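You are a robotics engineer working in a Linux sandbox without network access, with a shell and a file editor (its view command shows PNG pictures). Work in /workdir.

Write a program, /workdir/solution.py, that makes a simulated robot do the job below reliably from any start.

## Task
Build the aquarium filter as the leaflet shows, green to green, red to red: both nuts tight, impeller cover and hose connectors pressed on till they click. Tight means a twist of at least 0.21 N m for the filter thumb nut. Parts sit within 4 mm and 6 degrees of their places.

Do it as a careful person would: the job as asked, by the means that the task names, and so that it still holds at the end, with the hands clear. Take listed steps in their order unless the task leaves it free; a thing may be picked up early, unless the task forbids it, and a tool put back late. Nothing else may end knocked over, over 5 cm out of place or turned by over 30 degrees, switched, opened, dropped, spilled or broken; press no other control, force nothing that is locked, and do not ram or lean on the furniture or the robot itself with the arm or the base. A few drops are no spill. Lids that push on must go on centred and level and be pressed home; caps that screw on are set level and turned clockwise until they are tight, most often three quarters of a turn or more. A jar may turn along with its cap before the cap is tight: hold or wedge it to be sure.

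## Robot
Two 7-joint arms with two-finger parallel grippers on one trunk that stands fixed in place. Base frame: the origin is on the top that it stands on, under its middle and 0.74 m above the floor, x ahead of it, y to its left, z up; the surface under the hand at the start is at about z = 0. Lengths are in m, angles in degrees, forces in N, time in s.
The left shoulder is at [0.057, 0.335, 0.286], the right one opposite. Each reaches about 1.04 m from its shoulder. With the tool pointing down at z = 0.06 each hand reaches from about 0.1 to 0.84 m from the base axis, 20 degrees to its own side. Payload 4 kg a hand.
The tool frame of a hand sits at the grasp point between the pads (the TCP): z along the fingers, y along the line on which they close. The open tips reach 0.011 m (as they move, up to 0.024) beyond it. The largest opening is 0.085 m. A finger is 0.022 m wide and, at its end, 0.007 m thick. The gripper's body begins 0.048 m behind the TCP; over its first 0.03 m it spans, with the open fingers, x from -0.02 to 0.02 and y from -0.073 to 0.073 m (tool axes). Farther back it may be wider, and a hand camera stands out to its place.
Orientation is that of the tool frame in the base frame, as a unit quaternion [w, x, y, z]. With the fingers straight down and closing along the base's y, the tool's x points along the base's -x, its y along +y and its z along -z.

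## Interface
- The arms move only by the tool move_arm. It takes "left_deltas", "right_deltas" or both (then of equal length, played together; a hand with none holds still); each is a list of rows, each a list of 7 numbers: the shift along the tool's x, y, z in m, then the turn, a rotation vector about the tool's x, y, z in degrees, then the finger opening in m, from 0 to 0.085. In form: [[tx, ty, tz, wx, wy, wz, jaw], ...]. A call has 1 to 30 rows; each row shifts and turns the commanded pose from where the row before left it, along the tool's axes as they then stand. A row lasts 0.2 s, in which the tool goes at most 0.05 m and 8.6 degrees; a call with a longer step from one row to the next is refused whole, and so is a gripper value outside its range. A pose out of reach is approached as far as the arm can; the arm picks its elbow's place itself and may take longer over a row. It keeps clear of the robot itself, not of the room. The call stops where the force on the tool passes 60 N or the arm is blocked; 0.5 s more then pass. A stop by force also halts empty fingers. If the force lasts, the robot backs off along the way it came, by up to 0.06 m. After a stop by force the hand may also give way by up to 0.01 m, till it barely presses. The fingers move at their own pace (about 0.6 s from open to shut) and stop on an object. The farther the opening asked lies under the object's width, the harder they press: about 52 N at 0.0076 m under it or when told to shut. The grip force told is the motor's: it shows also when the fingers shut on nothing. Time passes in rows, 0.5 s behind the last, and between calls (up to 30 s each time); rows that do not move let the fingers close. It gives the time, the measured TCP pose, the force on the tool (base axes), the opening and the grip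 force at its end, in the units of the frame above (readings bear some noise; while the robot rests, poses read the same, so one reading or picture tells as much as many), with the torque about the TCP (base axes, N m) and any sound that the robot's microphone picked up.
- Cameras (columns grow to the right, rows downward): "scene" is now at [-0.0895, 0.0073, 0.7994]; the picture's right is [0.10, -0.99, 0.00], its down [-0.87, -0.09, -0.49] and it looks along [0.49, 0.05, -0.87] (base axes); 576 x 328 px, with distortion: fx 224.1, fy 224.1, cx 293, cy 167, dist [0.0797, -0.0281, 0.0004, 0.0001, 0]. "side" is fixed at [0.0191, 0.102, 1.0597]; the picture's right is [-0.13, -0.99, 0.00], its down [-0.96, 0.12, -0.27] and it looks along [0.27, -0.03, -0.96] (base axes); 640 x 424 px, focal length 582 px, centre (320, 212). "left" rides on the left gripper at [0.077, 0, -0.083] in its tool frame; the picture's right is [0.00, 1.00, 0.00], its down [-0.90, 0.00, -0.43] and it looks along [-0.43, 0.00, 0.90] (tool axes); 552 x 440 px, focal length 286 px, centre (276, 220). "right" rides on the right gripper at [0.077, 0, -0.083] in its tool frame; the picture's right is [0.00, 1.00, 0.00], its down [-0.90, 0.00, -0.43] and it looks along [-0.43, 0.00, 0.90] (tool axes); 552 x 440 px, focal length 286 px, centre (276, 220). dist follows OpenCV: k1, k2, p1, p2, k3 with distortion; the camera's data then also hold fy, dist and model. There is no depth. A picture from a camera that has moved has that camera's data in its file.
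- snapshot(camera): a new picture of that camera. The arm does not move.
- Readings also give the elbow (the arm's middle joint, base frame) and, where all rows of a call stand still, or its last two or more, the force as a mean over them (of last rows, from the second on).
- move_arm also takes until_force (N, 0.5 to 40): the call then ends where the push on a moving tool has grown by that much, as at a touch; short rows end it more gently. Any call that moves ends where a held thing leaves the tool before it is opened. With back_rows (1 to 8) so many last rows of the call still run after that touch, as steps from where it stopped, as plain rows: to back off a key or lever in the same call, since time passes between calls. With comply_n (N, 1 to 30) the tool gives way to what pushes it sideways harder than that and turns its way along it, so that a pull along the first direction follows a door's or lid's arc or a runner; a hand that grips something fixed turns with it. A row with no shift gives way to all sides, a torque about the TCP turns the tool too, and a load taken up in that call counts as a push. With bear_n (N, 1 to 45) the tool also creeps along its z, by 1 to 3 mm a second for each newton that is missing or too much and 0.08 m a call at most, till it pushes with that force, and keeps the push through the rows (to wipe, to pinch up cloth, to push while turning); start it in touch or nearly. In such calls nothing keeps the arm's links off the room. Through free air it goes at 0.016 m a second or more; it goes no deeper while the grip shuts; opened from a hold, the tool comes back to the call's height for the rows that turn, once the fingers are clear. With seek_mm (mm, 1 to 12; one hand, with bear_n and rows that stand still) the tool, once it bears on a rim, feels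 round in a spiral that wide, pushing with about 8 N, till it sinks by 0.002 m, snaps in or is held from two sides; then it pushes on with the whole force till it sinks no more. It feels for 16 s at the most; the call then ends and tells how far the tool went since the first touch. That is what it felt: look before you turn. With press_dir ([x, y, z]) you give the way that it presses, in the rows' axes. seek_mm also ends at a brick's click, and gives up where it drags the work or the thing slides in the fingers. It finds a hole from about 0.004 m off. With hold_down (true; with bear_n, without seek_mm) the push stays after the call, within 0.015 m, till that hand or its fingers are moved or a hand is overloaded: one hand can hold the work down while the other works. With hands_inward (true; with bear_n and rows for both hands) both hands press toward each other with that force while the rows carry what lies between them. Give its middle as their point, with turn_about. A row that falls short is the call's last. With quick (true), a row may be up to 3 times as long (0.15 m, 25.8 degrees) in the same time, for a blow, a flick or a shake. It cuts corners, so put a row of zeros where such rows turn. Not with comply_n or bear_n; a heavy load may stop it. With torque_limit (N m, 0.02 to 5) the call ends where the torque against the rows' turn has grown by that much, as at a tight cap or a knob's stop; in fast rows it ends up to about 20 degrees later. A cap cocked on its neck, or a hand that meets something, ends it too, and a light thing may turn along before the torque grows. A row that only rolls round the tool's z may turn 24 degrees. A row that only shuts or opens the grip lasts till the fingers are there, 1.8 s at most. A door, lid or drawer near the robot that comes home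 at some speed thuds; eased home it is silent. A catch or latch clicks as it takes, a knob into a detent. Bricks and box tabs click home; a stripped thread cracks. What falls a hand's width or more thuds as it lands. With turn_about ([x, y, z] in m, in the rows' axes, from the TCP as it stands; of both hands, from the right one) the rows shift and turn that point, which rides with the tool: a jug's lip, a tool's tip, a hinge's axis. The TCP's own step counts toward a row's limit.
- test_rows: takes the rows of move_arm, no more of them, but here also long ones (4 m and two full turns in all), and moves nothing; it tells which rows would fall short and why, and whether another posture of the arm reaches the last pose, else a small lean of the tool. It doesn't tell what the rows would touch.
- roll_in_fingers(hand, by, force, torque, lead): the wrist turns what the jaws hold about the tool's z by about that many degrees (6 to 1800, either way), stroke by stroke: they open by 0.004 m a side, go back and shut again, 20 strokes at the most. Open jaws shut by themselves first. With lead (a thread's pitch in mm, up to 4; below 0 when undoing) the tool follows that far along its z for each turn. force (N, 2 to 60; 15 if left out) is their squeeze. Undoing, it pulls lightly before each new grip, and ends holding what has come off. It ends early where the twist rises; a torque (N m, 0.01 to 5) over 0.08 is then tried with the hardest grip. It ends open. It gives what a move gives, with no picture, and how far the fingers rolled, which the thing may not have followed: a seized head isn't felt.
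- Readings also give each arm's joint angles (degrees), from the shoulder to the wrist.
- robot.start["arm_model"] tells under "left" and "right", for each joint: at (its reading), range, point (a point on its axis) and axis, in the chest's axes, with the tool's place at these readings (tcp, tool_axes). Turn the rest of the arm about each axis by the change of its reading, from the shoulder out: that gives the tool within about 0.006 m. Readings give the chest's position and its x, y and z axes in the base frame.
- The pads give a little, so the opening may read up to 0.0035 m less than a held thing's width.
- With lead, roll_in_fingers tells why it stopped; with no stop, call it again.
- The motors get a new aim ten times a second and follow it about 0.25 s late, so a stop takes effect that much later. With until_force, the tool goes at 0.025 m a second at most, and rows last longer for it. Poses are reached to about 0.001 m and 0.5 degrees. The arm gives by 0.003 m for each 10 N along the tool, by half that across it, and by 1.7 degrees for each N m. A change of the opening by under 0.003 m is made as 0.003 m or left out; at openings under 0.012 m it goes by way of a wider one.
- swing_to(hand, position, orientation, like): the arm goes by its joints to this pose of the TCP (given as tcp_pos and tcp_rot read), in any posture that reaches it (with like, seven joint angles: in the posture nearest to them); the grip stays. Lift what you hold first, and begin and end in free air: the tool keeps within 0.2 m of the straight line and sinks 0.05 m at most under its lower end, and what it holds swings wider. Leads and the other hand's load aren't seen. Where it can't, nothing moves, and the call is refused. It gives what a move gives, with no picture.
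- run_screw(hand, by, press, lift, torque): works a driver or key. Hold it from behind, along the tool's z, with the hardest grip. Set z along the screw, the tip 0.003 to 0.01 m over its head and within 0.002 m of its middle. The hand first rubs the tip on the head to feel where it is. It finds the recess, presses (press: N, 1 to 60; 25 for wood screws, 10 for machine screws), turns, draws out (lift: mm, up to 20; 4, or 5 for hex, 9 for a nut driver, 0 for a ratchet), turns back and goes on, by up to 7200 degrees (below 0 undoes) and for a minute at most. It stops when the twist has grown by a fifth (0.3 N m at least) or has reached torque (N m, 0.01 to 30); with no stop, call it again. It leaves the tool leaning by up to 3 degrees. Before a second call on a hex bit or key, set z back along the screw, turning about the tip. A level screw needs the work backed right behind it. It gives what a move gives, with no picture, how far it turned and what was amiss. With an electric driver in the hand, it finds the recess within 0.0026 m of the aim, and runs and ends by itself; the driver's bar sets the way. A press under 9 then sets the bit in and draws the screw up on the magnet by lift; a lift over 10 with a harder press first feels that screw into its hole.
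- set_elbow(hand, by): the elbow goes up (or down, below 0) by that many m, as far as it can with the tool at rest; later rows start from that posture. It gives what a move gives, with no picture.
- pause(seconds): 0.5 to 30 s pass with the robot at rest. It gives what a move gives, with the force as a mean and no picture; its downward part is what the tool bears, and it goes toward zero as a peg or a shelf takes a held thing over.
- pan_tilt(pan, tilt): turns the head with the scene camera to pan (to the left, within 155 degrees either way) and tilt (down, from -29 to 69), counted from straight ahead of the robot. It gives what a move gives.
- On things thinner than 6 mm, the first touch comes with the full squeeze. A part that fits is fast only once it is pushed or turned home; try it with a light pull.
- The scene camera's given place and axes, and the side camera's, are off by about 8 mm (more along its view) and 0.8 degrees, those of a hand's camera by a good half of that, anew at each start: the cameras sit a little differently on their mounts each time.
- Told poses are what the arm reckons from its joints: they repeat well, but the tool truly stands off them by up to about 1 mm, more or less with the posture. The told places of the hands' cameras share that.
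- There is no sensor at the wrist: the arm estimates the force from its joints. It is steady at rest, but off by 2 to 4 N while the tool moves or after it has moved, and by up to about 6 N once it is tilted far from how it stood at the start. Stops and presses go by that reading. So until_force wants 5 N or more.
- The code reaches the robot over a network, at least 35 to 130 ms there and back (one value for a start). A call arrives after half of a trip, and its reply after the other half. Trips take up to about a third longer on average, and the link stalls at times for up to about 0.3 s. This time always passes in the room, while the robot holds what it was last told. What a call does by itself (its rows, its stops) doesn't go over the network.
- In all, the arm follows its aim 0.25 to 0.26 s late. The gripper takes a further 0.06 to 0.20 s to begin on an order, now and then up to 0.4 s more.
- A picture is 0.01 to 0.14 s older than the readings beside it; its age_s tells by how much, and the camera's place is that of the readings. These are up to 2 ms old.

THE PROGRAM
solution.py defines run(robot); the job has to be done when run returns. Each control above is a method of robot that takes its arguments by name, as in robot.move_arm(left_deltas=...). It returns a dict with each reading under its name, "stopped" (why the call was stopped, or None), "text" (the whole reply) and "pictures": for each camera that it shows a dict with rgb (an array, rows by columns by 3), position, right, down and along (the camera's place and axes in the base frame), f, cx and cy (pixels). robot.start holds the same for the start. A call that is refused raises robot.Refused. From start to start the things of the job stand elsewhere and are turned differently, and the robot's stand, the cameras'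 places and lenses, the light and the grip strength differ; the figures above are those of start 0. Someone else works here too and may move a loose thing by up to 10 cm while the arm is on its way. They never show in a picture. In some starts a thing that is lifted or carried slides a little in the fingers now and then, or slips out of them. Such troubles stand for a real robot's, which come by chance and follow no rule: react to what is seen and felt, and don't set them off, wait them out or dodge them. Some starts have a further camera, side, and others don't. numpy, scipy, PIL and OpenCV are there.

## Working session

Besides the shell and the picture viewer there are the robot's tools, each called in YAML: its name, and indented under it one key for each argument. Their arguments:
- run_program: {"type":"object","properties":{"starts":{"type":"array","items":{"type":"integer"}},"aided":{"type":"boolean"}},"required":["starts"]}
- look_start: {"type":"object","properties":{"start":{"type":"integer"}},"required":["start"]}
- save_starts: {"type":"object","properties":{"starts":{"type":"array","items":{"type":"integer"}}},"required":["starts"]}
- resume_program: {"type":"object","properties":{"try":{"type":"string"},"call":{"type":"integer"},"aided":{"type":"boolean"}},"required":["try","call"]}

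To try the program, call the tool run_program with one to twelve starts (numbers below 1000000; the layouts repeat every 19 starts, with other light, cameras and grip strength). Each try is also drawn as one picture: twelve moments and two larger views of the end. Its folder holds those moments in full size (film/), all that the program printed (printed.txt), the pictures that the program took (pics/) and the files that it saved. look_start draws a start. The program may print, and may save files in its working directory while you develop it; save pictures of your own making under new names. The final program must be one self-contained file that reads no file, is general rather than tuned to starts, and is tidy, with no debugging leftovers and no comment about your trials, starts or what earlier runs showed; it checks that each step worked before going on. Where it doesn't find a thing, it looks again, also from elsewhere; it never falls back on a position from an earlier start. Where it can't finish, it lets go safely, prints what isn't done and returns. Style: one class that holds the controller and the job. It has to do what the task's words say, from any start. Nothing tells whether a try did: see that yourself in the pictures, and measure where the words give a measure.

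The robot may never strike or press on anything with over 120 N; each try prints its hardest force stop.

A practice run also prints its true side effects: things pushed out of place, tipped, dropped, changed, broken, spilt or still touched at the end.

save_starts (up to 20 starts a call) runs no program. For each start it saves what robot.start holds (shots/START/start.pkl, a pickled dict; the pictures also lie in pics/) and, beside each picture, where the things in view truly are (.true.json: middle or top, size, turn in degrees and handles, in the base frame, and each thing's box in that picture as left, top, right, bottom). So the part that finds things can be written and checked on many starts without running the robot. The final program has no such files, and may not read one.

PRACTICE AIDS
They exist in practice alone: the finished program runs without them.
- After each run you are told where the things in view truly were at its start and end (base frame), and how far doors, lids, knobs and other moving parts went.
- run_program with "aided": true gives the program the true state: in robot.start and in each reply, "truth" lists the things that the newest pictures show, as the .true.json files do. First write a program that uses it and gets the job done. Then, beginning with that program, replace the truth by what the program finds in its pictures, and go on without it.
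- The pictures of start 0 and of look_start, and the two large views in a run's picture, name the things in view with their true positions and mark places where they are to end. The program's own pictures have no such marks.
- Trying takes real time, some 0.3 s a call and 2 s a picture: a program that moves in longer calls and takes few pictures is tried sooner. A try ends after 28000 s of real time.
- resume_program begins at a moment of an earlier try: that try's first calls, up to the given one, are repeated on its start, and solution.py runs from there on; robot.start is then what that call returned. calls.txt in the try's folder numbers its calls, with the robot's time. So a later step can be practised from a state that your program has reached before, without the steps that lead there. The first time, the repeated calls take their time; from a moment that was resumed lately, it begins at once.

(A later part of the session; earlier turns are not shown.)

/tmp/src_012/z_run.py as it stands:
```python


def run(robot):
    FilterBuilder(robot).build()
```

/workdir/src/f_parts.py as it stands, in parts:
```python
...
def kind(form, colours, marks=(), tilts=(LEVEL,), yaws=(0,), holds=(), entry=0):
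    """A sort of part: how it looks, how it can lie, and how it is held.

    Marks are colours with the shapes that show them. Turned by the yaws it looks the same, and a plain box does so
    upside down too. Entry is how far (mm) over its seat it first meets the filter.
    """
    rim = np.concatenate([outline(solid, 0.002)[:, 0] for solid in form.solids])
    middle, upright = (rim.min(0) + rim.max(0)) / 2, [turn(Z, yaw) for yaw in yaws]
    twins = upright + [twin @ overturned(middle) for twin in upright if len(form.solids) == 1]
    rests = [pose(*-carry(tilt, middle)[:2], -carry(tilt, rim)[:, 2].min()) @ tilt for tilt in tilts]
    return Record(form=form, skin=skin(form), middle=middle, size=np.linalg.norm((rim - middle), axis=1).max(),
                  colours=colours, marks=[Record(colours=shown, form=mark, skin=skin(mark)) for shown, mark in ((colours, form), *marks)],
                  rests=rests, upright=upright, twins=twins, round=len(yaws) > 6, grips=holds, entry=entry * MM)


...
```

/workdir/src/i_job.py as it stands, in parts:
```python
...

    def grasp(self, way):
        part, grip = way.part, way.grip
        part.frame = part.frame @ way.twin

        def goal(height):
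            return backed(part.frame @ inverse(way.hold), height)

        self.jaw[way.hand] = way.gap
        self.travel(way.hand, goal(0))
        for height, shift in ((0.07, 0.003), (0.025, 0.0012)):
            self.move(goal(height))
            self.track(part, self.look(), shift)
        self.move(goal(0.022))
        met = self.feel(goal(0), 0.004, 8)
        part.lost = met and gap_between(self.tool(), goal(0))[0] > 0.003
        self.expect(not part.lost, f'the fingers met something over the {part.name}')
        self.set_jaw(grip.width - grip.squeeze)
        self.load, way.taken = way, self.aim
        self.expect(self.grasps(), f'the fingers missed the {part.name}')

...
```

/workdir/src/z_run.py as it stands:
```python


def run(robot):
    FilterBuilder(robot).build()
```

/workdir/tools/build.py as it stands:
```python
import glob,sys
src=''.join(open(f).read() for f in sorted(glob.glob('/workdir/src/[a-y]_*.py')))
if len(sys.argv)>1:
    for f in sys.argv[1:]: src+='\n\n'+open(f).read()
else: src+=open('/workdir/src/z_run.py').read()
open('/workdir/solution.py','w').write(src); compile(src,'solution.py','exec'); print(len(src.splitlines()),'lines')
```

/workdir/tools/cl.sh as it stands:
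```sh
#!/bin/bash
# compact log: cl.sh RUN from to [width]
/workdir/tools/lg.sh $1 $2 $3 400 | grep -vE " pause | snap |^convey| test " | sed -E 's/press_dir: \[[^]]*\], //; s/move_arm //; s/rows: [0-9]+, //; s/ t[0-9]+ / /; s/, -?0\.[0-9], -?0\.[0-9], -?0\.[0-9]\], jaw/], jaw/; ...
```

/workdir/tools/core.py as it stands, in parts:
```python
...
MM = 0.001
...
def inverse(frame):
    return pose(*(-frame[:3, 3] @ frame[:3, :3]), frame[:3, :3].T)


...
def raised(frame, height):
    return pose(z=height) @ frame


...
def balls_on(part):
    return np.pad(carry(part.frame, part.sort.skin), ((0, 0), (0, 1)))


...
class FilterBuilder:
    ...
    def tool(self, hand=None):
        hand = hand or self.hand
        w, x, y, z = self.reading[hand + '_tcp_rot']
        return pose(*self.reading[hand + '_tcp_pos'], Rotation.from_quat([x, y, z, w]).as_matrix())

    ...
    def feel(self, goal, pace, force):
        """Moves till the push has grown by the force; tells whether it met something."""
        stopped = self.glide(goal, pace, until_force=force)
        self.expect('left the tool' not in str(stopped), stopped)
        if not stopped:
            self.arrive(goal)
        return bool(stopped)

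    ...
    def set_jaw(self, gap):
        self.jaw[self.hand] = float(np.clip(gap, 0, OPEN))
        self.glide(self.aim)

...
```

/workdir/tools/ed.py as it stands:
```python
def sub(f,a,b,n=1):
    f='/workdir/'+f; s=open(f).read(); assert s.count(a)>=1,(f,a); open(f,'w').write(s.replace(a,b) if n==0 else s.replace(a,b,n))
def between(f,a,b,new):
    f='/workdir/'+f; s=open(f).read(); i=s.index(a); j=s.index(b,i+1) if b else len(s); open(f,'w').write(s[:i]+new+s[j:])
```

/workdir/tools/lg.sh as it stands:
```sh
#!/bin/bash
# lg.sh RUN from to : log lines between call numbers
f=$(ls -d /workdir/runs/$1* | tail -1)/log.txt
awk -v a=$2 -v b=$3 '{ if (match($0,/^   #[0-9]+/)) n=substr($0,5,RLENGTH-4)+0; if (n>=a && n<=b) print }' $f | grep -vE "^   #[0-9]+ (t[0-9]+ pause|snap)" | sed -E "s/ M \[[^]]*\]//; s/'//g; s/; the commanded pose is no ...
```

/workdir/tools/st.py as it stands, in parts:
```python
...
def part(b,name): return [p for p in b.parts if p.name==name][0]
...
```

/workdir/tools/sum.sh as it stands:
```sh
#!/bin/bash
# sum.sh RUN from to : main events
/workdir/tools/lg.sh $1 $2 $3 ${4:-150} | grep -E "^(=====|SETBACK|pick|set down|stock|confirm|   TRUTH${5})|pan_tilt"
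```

```bash
cd /workdir; grep -ho "impel([^)]*)" runs/02[67]*/log.txt | tr '\n' ' '; sed -i 's/round=len(yaws) > 6/round=len(yaws) > 2/' src/f_parts.py; echo; tools/sum.sh 029_start142 470 720 150 "|load|track|DROP|GIVEUP" | cut -c1-170 | head -50
```

```text
impel(71.0 0.5 54.0 t0) impel(71.1 1.0 54.0 t0) impel(71.0 1.0 54.0 t0) impel(69.6 -0.5 54.0 t0) impel(71.2 0.2 54.0 t0) impel(70.2 -0.1 54.0 t0) impel(70.5 -0.6 54.0 t0) impel(71.1 0.2 54.0 t0) impel(70.3 -0.4 54.0 t0) impel(70.3 1.6 54.0 t0) impel(70.0 -1.2 54.0 t0) impel(70.6 -0.4 54.0 t0) impel(70.2 0.8 54.0 t0) impel(71.0 0.2 54.0 t0) 
stock 5s grid [52.7 -162.0 2.0 yaw 75.2 tilt 89.2] ERR 0.7 0.9 0.6 tilt 89/90;
pick grid left lean 90 w80 cost 2.0 cpu 165
track grid score 0.78 fill 0.95 n 128 (-1.35 1.14 0.43 | 0.08 1.30 -0.23) [45.6 -72.7 1.8 yaw 97.2 tilt 89.5] ERR -0.3 0.5 0.3 tilt 89/90 
track grid score 0.84 fill 0.97 n 129 (-0.88 0.21 0.57 | 0.04 -0.58 -0.19) [45.4 -73.2 2.3 yaw -12.7 tilt 90.0] ERR -0.5 -0.1 0.3 tilt 90/90 
SETBACK #493 the grid is out of the fingers
stock 5s grid [52.1 -163.0 2.0 yaw -119.1 tilt 90.1] ERR 0.0 -0.1 -0.1 tilt 90/90;
stock 4s grid [52.0 -163.0 2.0 yaw 78.8 tilt 89.4] ERR -0.1 -0.1 0.4 tilt 89/90;
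pick grid left lean 90 w80 cost 1.6 cpu 177
track grid score 0.92 fill 0.92 n 128 (-0.16 0.49 -0.14 | -0.06 0.19 0.02) [51.5 -163.1 2.2 yaw 74.3 tilt 89.6] ERR -0.6 -0.2 0.4 tilt 90/90 
track grid score 0.81 fill 0.92 n 129 (-0.43 0.15 0.57 | 0.12 0.69 -0.04) [51.3 -162.6 2.4 yaw -59.7 tilt 90.3] ERR -0.7 0.3 0.2 tilt 90/90 
load grid score 0.85 fill 0.82 n 113 tries 1 change (0.32 -0.01 -0.75 | -0.21 -0.07 -0.15) ERR -0.5 0.1 0.1 tilt 90/90
set down [265.0 -320.0 2.0 yaw 173.5 tilt 90.0] 
load grid score 0.74 fill 0.80 n 114 tries 2 change (0.76 -0.07 1.73 | -0.25 -4.69 -0.14) ERR 0.3 -0.2 0.2 tilt 85/95
   TRUTH #541 filter grid now [0.22, -0.32, 0.002] 128.0 90 was [0.049, -0.118, 0.002]
pick grid right lean 30 fits cost 12.3 cpu 178
track grid score 0.87 fill 0.90 n 128 (0.25 -0.32 1.11 | 0.09 -0.76 -0.01) [176.1 -320.3 1.7 yaw -1.2 tilt 89.2] ERR 1.1 -0.4 0.3 tilt 89/90 
track grid score 0.83 fill 0.89 n 128 (0.50 0.10 -0.59 | -0.02 -0.19 0.08) [175.5 -320.2 1.5 yaw 3.8 tilt 89.1] ERR 0.5 -0.3 0.2 tilt 89/90 
   TRUTH #555 filter grid now [0.22, -0.311, 0.002] -133.0 90 was [0.22, -0.32, 0.002]
SETBACK #555 the fingers missed the grid
stock 18s grid [176.1 -312.3 2.0 yaw 29.7 tilt 89.8] ERR 1.1 -0.1 0.2 tilt 90/90;
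stock 7s grid [175.6 -313.0 2.0 yaw -9.7 tilt 89.5] ERR 0.6 -0.7 0.4 tilt 89/90;
pick grid left lean 90 w80 cost 2.1 cpu 213
track grid score 0.88 fill 0.86 n 128 (0.30 0.11 -0.18 | -0.10 -0.29 -0.03) [175.4 -313.1 2.3 yaw 149.2 tilt 89.8] ERR 0.4 -0.9 0.5 tilt 90/90 
track grid score 0.88 fill 0.88 n 129 (0.50 0.12 -0.25 | 0.05 -0.20 0.05) [175.1 -313.2 2.5 yaw 102.1 tilt 90.0] ERR 0.1 -1.0 0.5 tilt 90/90 
load grid score 0.89 fill 0.80 n 80 tries 1 change (-0.02 0.01 -0.53 | 0.00 0.07 0.18) ERR -0.0 -0.7 0.0 tilt 90/90
set down [197.5 -389.0 2.0 yaw 170.4 tilt 90.0] 
load grid score 0.90 fill 0.79 n 80 tries 1 change (0.02 -0.03 -0.05 | -0.04 -0.32 -0.05) ERR -0.2 -0.2 0.2 tilt 90/90
   TRUTH #648 filter grid now [0.22, -0.35, 0.002] 139.0 90 was [0.22, -0.311, 0.002]
pick grid right lean 30 fits cost 10.1 cpu 214
track grid score 0.87 fill 0.89 n 128 (0.16 0.37 -0.44 | 0.13 -0.48 -0.30) [243.0 -310.8 1.8 yaw -152.1 tilt 89.5] ERR 0.5 0.2 0.2 tilt 90/90 
track grid score 0.84 fill 0.90 n 128 (0.41 0.25 -0.02 | 0.05 -0.47 0.21) [243.3 -310.9 1.6 yaw -125.2 tilt 89.1] ERR 0.6 0.2 0.3 tilt 89/90 
SETBACK #663 the grid is stuck
stock 6s grid [199.2 -386.8 2.0 yaw 30.5 tilt 89.4] ERR 1.8 0.1 0.5 tilt 89/90;
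stock 5s grid [198.8 -386.9 2.0 yaw 24.5 tilt 89.2] ERR 1.5 -0.0 0.6 tilt 89/90;
pick grid right lean 30 fits cost 14.9 cpu 226
track grid score 0.86 fill 0.92 n 128 (0.95 -0.68 0.80 | -0.15 -1.04 -0.59) [243.2 -309.5 2.2 yaw -130.0 tilt 89.7] ERR 0.6 -0.4 0.5 tilt 90/90 
track grid score 0.81 fill 0.89 n 128 (0.84 0.16 0.02 | 0.06 0.10 0.08) [243.3 -309.6 2.4 yaw -107.8 tilt 89.8] ERR 0.7 -0.5 0.5 tilt 90/90 
SETBACK #703 the fingers missed the grid
GIVEUP grid
```

```bash
cd /workdir; for r in "488 493" "518 526" "552 555" "659 663" "700 703"; do tools/cl.sh 029_start142 $r 150 | grep -v "^track"; echo; done; cd tools; python3 show.py 029_start142 3 0.9 -493 551 659
```

```text
#488 l {[0.7 0.1 3.6] jaw: 85.0} -> [49.4 -134.6 37.6] F [-0.3 -1.7 0.0] gap 85.1 0N   
#489 l {u8 [0.0 0.0 22.0] jaw: 85.0} -> [49.3 -133.6 14.3] F [-2.2 1.2 0.2] gap 85.1 0N   
#490 l {[0.0 0.0 0.0] jaw: 77.0} -> [49.6 -134.5 18.1] F [-2.2 1.1 5.9] gap 76.3 2N   
#491 l {u15 [-0.0 0.1 -30.0] jaw: 77.0} -> [49.9 -134.5 44.8] F [-1.2 1.6 0.9] gap 75.9 0N   
SETBACK #493 the grid is out of the fingers

#518 swing_to l {position: [0.049 -0.118 0.202]} -> [48.5 -118.1 201.6] F [0.5 -0.2 0.4] gap 84.7 0N   
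stock 4s grid [52.0 -163.0 2.0 yaw 78.8 tilt 89.4] ERR -0.1 -0.1 0.4 tilt 89/90;
pick grid left lean 90 w80 cost 1.6 cpu 177
#521 swing_to l {position: [0.048 -0.102 0.2]} -> [48.1 -102.6 200.1] F [-1.6 -0.3 0.2] gap 84.7 0N   
#522 l {u12 [1.1 0.4 115.6] jaw: 85.0} -> [47.4 -102.3 85.0] F [-0.6 0.9 -0.5] gap 84.7 0N   
#525 l {u12 [0.5 0.6 45.2] jaw: 85.0} -> [46.8 -102.2 39.3] F [-0.8 1.2 -0.7] gap 84.7 0N   

#553 r {[-2.0 0.1 1.9] jaw: 85.0} -> [262.5 -320.4 41.3] F [-1.7 2.2 -2.7] gap 85.1 0N   
#554 r {u8 [-18.9 0.0 11.3] jaw: 85.0} -> [261.9 -320.7 19.3] F [-2.5 2.0 -0.6] gap 85.1 0N   
TRUTH #555 filter grid now [0.22 -0.311 0.002] -133.0 90 was [0.22 -0.32 0.002]
#555 r {[0.0 0.0 0.0] jaw: 77.0} -> [262.0 -320.7 19.9] F [-3.3 1.3 2.1] gap 77.2 1N   
SETBACK #555 the fingers missed the grid

#660 r {[-1.9 0.0 1.3] jaw: 85.0} -> [199.4 -385.6 41.0] F [-2.3 0.2 0.3] gap 84.7 0N   
#661 r {u8 [-18.9 0.0 11.3] jaw: 85.0} -> [200.1 -385.9 18.8] F [-1.2 1.0 0.5] gap 84.7 0N   
#662 r {[0.0 0.0 0.0] jaw: 77.0} -> [200.2 -385.9 19.2] F [-1.4 0.4 1.7] gap 78.1 3N   
#663 r {u15 [25.7 -0.0 -15.4] jaw: 77.0} -> [200.1 -386.6 30.2] F [-0.4 -0.5 -0.4] gap 76.8 0N STOP the held thing left the tool 
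SETBACK #663 the grid is stuck

#701 r {[-2.7 0.0 1.5] jaw: 85.0} -> [199.7 -385.1 41.2] F [-0.5 0.3 0.9] gap 84.7 0N   
#702 r {u8 [-19.0 0.0 11.1] jaw: 85.0} -> [199.2 -385.0 19.1] F [-2.2 0.3 1.1] gap 84.7 0N   
#703 r {[0.0 0.0 0.0] jaw: 77.0} -> [199.4 -384.5 19.7] F [-1.8 0.2 1.9] gap 76.8 1N   
SETBACK #703 the fingers missed the grid
GIVEUP grid
```

View /workdir/view/a.png

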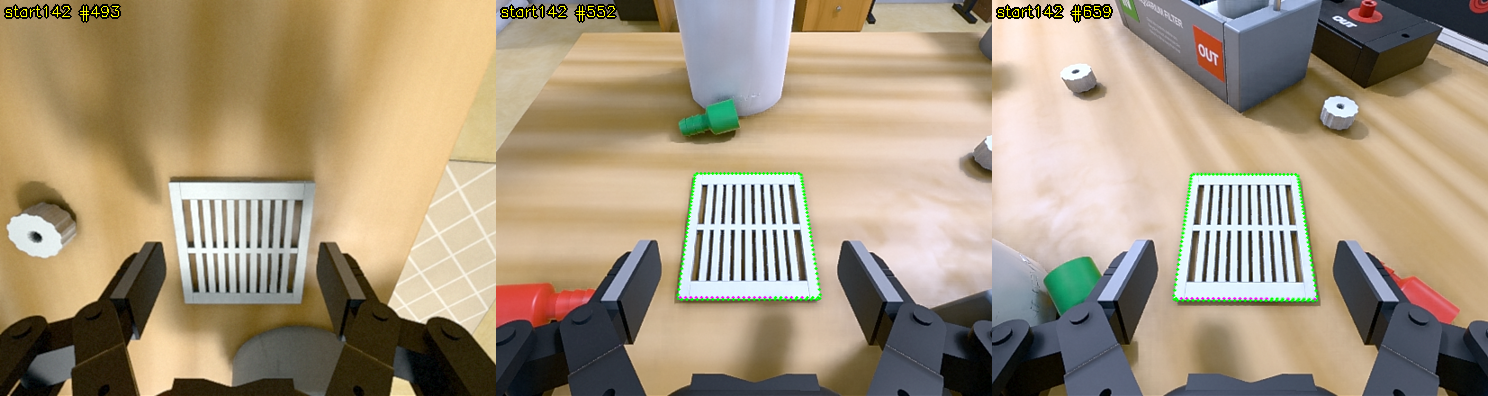

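```bash
cd /workdir/tools; cat > e.py <<'E'
from ed import *
sub('src/i_job.py','''        self.set_jaw(grip.width - grip.squeeze)
        self.load, way.taken''','''        if balls_on(part)[:, 2].max() < 0.01:
            self.feel(raised(self.aim, -0.01), MM, 6)
            way.hold = inverse(self.tool()) @ part.frame
        self.set_jaw(grip.width - grip.squeeze)
        self.load, way.taken''')
sub('src/i_job.py','''    def grasp(self, way):
''','''    def grasp(self, way):
        """Goes down to a part by sight and closes on it. For one that lies flat, the fingertips first feel for the table."""
''')
E
python3 e.py; cat odd0.py odd1.py; cat ../dev/drop.py ../dev/drop2.py
```

```text
# builds the dataset of looks after drops: odd0.py RUNS -> /workdir/data/odd/<run>_<n>.pkl
from lib import *
import re
_src=open('/workdir/dev/base.py').read(); exec(_src[_src.index('def fmt('):_src.index('class Spy')])
os.makedirs('/workdir/data/odd',exist_ok=True)
for run in sorted(sum([glob.glob('/workdir/runs/%s*'%a) for a in sys.argv[1:]],[])):
    st=pickle.load(open(run+'/state.pkl','rb')); D=sum([pickle.load(open(f,'rb')) for f in sorted(glob.glob(run+'/views[0-9]*.pkl'))],[])
    drops=[(m[1],int(m[2])) for m in re.finditer(r'^DROP (.*?) #(\d+)',open(run+'/log.txt').read(),re.M)]
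    for name,n in drops:
        V=[d for d in D if d['n']>n and 'frame' in d]; 
        if not V or not V[0]['notes']: continue
        V=[d for d in V[:18] if len(d['notes'])==len(V[0]['notes']) and np.array_equal(d['notes'][0][1],V[0]['notes'][0][1])]
        known=[]
        for form,frame in V[0]['notes']:
            k=[k for k,s in KINDS.items() if s.form.corners.shape==form.corners.shape and np.abs(s.form.corners-form.corners).max()<1e-6]
            k.sort(key=lambda k:min([np.linalg.norm((f-frame)[:3,3]) for q,f,l in V[0]['state'] if q==k and f is not None and not(l and q!=name)]+[0.05 if k==name else 9]))
            known.append((k[0] if k else 'case',form,frame))
        still=[f for k,f,l in V[0]['state'] if k==name and not l]
        known=[q for q in known if q[0]!=name]+[(name,KINDS[name].form,f) for f in still]
        if name in('grid','nut') and not still and sum(k==name for k,f,l in V[0]['state'])==2: known+=[(name,KINDS[name].form,[f for k,f,l in V[0]['state'] if k==name][1])]
        before=[t['centre'] for d in D if n-400<d['n']<n for t in d['truth'] or [] if TRUE.get(t['name'])==name]
        T=[t for d in V for t in d['truth'] if TRUE.get(t['name'])==name and not any(np.linalg.norm(carry(f,KINDS[name].middle)-t['centre'])<0.01 for f in still)]
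        T.sort(key=lambda t:0.1*any(np.linalg.norm(np.subtract(c,t['centre']))<0.003 for c in before)+np.linalg.norm(np.mean([d['tool'][:2,3] for d in V],0)-t['centre'][:2]))
        pickle.dump(dict(name=name,views=[{k:x for k,x in d.items() if k not in('notes','truth','state','clutter','seat')} for d in V],known=known,truth=T[0] if T else None,seated=[k for k in KINDS if k not in [q[0] for q in V[0]['state']]],
            **{k:V[0].get(k,st.get(k)) for k in ('start','clutter','spots','cameras','seat')}),open('/workdir/data/odd/%s_%04d.pkl'%(run.split('/')[-1].replace('start',''),n),'wb'))
from odd import *
_b=core.best_of; ALL=[]
def spy(m): m=list(m); ALL[:]=m; return _b(m)
core.best_of=spy
for f in files(sys.argv[1:]):
    b,p,V,t=case(f); t0=time.process_time(); r=hunt(p.sort,V,[],b.clutter,np.r_[b.things(),b.mast(),b.pedestals()],b.filter.frame@p.seat); t1=time.process_time()
    tell=lambda r:'%s s%.2f f%.2f h%.2f n%d w%.2f'%(err(p,r.frame,t)[1],r.score,r.fill,r.halo,r.count,r.worth)
    ok=r and err(p,r.frame,t)[0]<8; o=[m for m in ALL if (err(p,m.frame,t)[0]<8)!=bool(ok) and (m.there or not ok)]
    print(f[-16:-4],p.name[:6],len(V),'ok ' if ok else 'BAD' if r else 'NONE',r and tell(r),'|',o and tell(max(o,key=lambda m:m.worth)),'%.0fs'%(t1-t0),flush=True)
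# test harness: opens the jaws somewhere on the way, to try the recovery
import random
DROPS = {'impeller': 1, 'cover': 1, 'grid': 1, 'carbon cartridge': 1, 'blue foam': 1, 'black foam': 1, 'lid': 1, 'nut': 1, 'red connector': 1, 'green connector': 0}
class Dropper(Spy):
    left = 0; due = None
    def __getattr__(s, name):
        f = super().__getattr__(name)
        if name != 'move_arm': return f
        def g(**k):
            d = s.dev; L = d.held
            if L and s.due is not None and not L.entered and 'bear_n' not in k:
                key = d.hand + '_deltas'; rows = k[key]; way = np.cumsum(np.linalg.norm(np.array(rows)[:, :3], axis=1))
                if way[-1] > s.due:
                    n = int(np.argmax(way > s.due)); s.due = None; s.left -= 1; wide = min(OPEN, L.grip.width + 0.008); jaw = rows[-1][6]
                    f(**{**k, key: rows[:max(0, n - 1)] + [r[:6] + [wide] for r in rows[max(0, n - 1):n + 2]]})
                    o = f(**{key: [[0] * 6 + [wide]] * 2}); log('DROP', L.part.name, '#%d' % s.n, '->', (np.array(o[d.hand + '_tcp_pos']) * 1e3).round().tolist())
                    o = dict(f(**{key: [[0] * 6 + [jaw]]})); o['stopped'] = 'the held thing left the tool'; return o
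                s.due -= way[-1]
            return f(**k)
        return g
class Drop(Dev):
    def grasp(self, way):
        super().grasp(way); s = self.robot; s.due = None
        if s.left > 0 and way.part.name == self.step and way.grip.fits:
            seat = carry(self.filter.frame, self.seat[:3, 3]); far = np.linalg.norm(seat - way.part.frame[:3, 3]) + 0.06
            s.due = self.rng.uniform(0.015, 0.05) if self.rng.random() < 0.2 else self.rng.uniform(0.05, far + 0.03)
    def persist(self, step, *a, **k):
        if not a: return super().persist(step, *a, **k)
        self.robot.left, self.seat = DROPS[a[0].name], a[1]
        if super().persist(step, *a, tries=6): return True
        log('GIVEUP', a[0].name); self.failed.append(a[0].name)
        if self.load or a[0].name == 'lid': return False
        self.parts = [p for p in self.parts if p is not a[0]]
        for t in self.robot.snapshot(camera='scene')['truth']:
            if TRUE.get(t['name']) == a[0].name and not any(np.linalg.norm(carry(p.frame, p.sort.middle) - t['centre']) < 0.01 for p in self.standing()):
                log('LEFT', t)
                if np.linalg.norm(np.subtract(t['centre'][:2], self.filter.frame[:2, 3])) < 0.1 and t['centre'][2] > 0.06: return False
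                self.clutter = np.r_[self.clutter, [[*t['centre'], 0.02]]]
        return True
def run(robot):
    d = Drop(Dropper(robot)); d.robot.dev = d; d.failed = []; d.rng = random.Random(int(robot.start['pictures']['scene']['rgb'].sum()))
    try: d.build()
    except Exception: log(traceback.format_exc()); print(traceback.format_exc()[-500:])
    log('END', d.setbacks); print(len(d.setbacks), 'setbacks; gave up', d.failed); d.dump()
# test harness: lets each part fall over its seat, the filter or another thing, to try the recovery
import random
ONLY = None
class Drop(Dev):
    left = 0
    def line_up(self, seat):
        if self.left <= 0: return super().line_up(seat)
        self.left -= 1; r = self.rng; L = self.load; u = r.random(); S = L.part.sort.size
        if u < 0.25:
            how = 'seat'; self.travel(L.hand, self.over(seat, 0)); self.move(pose(r.gauss(0, 0.002), r.gauss(0, 0.002)) @ self.over(seat, L.part.sort.entry + r.uniform(0.008, 0.04)))
        else:
            for _ in range(20):
                if u < 0.75: how = 'filter'; p = carry(self.filter.frame, [seat[0, 3] + r.uniform(-0.07, 0.07), r.uniform(-0.045 - S / 2, 0.045 + S / 2), 0])
                else:
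                    o = r.choice([q for q in self.standing() if not q.sort.round]); how = o.name; p = carry(o.frame, r.choice(o.sort.skin)) + [r.gauss(0, S / 3), r.gauss(0, S / 3), 0]
                goal = self.over(seat, L.part.sort.entry + 0.02); goal = pose(*(p - carry(goal @ L.hold, L.part.sort.middle))[:2]) @ goal
                goal = pose(*goal[:2, 3]) @ turn(Z, r.gauss(0, 20)) @ pose(*-goal[:2, 3]) @ goal
                if self.convey(goal): break
        jaw = self.jaw[self.hand]; self.set_jaw(L.grip.width + 0.008); self.call('pause', seconds=0.5)
        log('DROP', L.part.name, '#%d' % self.robot.n, '->', (self.tool()[:3, 3] * 1e3).round().tolist(), how); self.glide(raised(self.aim, 0.03)); self.set_jaw(jaw)
        raise RuntimeError('the held thing left the tool')
    def persist(self, step, *a, **k):
        if not a: return super().persist(step, *a, **k)
        self.left = 1 if ONLY is None else ONLY.get(a[0].name, 0)
        if ONLY and not any(p.name in ONLY for p in self.parts): return False
        if super().persist(step, *a, tries=4 + self.left): return True
        log('GIVEUP', a[0].name); self.failed.append(a[0].name)
        if self.load or a[0].name == 'lid': return False
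        self.parts = [p for p in self.parts if p is not a[0]]
        for t in {tuple(t['centre']): t for v in self.views[-8:] for t in v.truth}.values():
            if TRUE.get(t['name']) == a[0].name and not any(np.linalg.norm(carry(p.frame, p.sort.middle) - t['centre']) < 0.01 for p in self.standing()):
                log('LEFT', t); q = carry(inverse(self.filter.frame), t['centre'])
                if abs(q[0]) < 0.14 and abs(q[1]) < 0.07 or a[0].name in ('grid', 'nut'): return False
                self.clutter = np.r_[self.clutter, [[*t['centre'], 0.02]]]
        return True
def run(robot):
    d = Drop(Spy(robot)); d.robot.dev = d; d.failed = []; d.rng = random.Random(int(robot.start['pictures']['scene']['rgb'].sum()))
    try: d.build()
    except Exception: log(traceback.format_exc()); print(traceback.format_exc()[-500:])
    log('END', d.setbacks); print(len(d.setbacks), 'setbacks; gave up', d.failed); d.dump()
```

```bash
cd /workdir; python3 tools/build.py dev/base.py dev/trace.py; python3 -c "import solution"
```

```text
2181 lines
```

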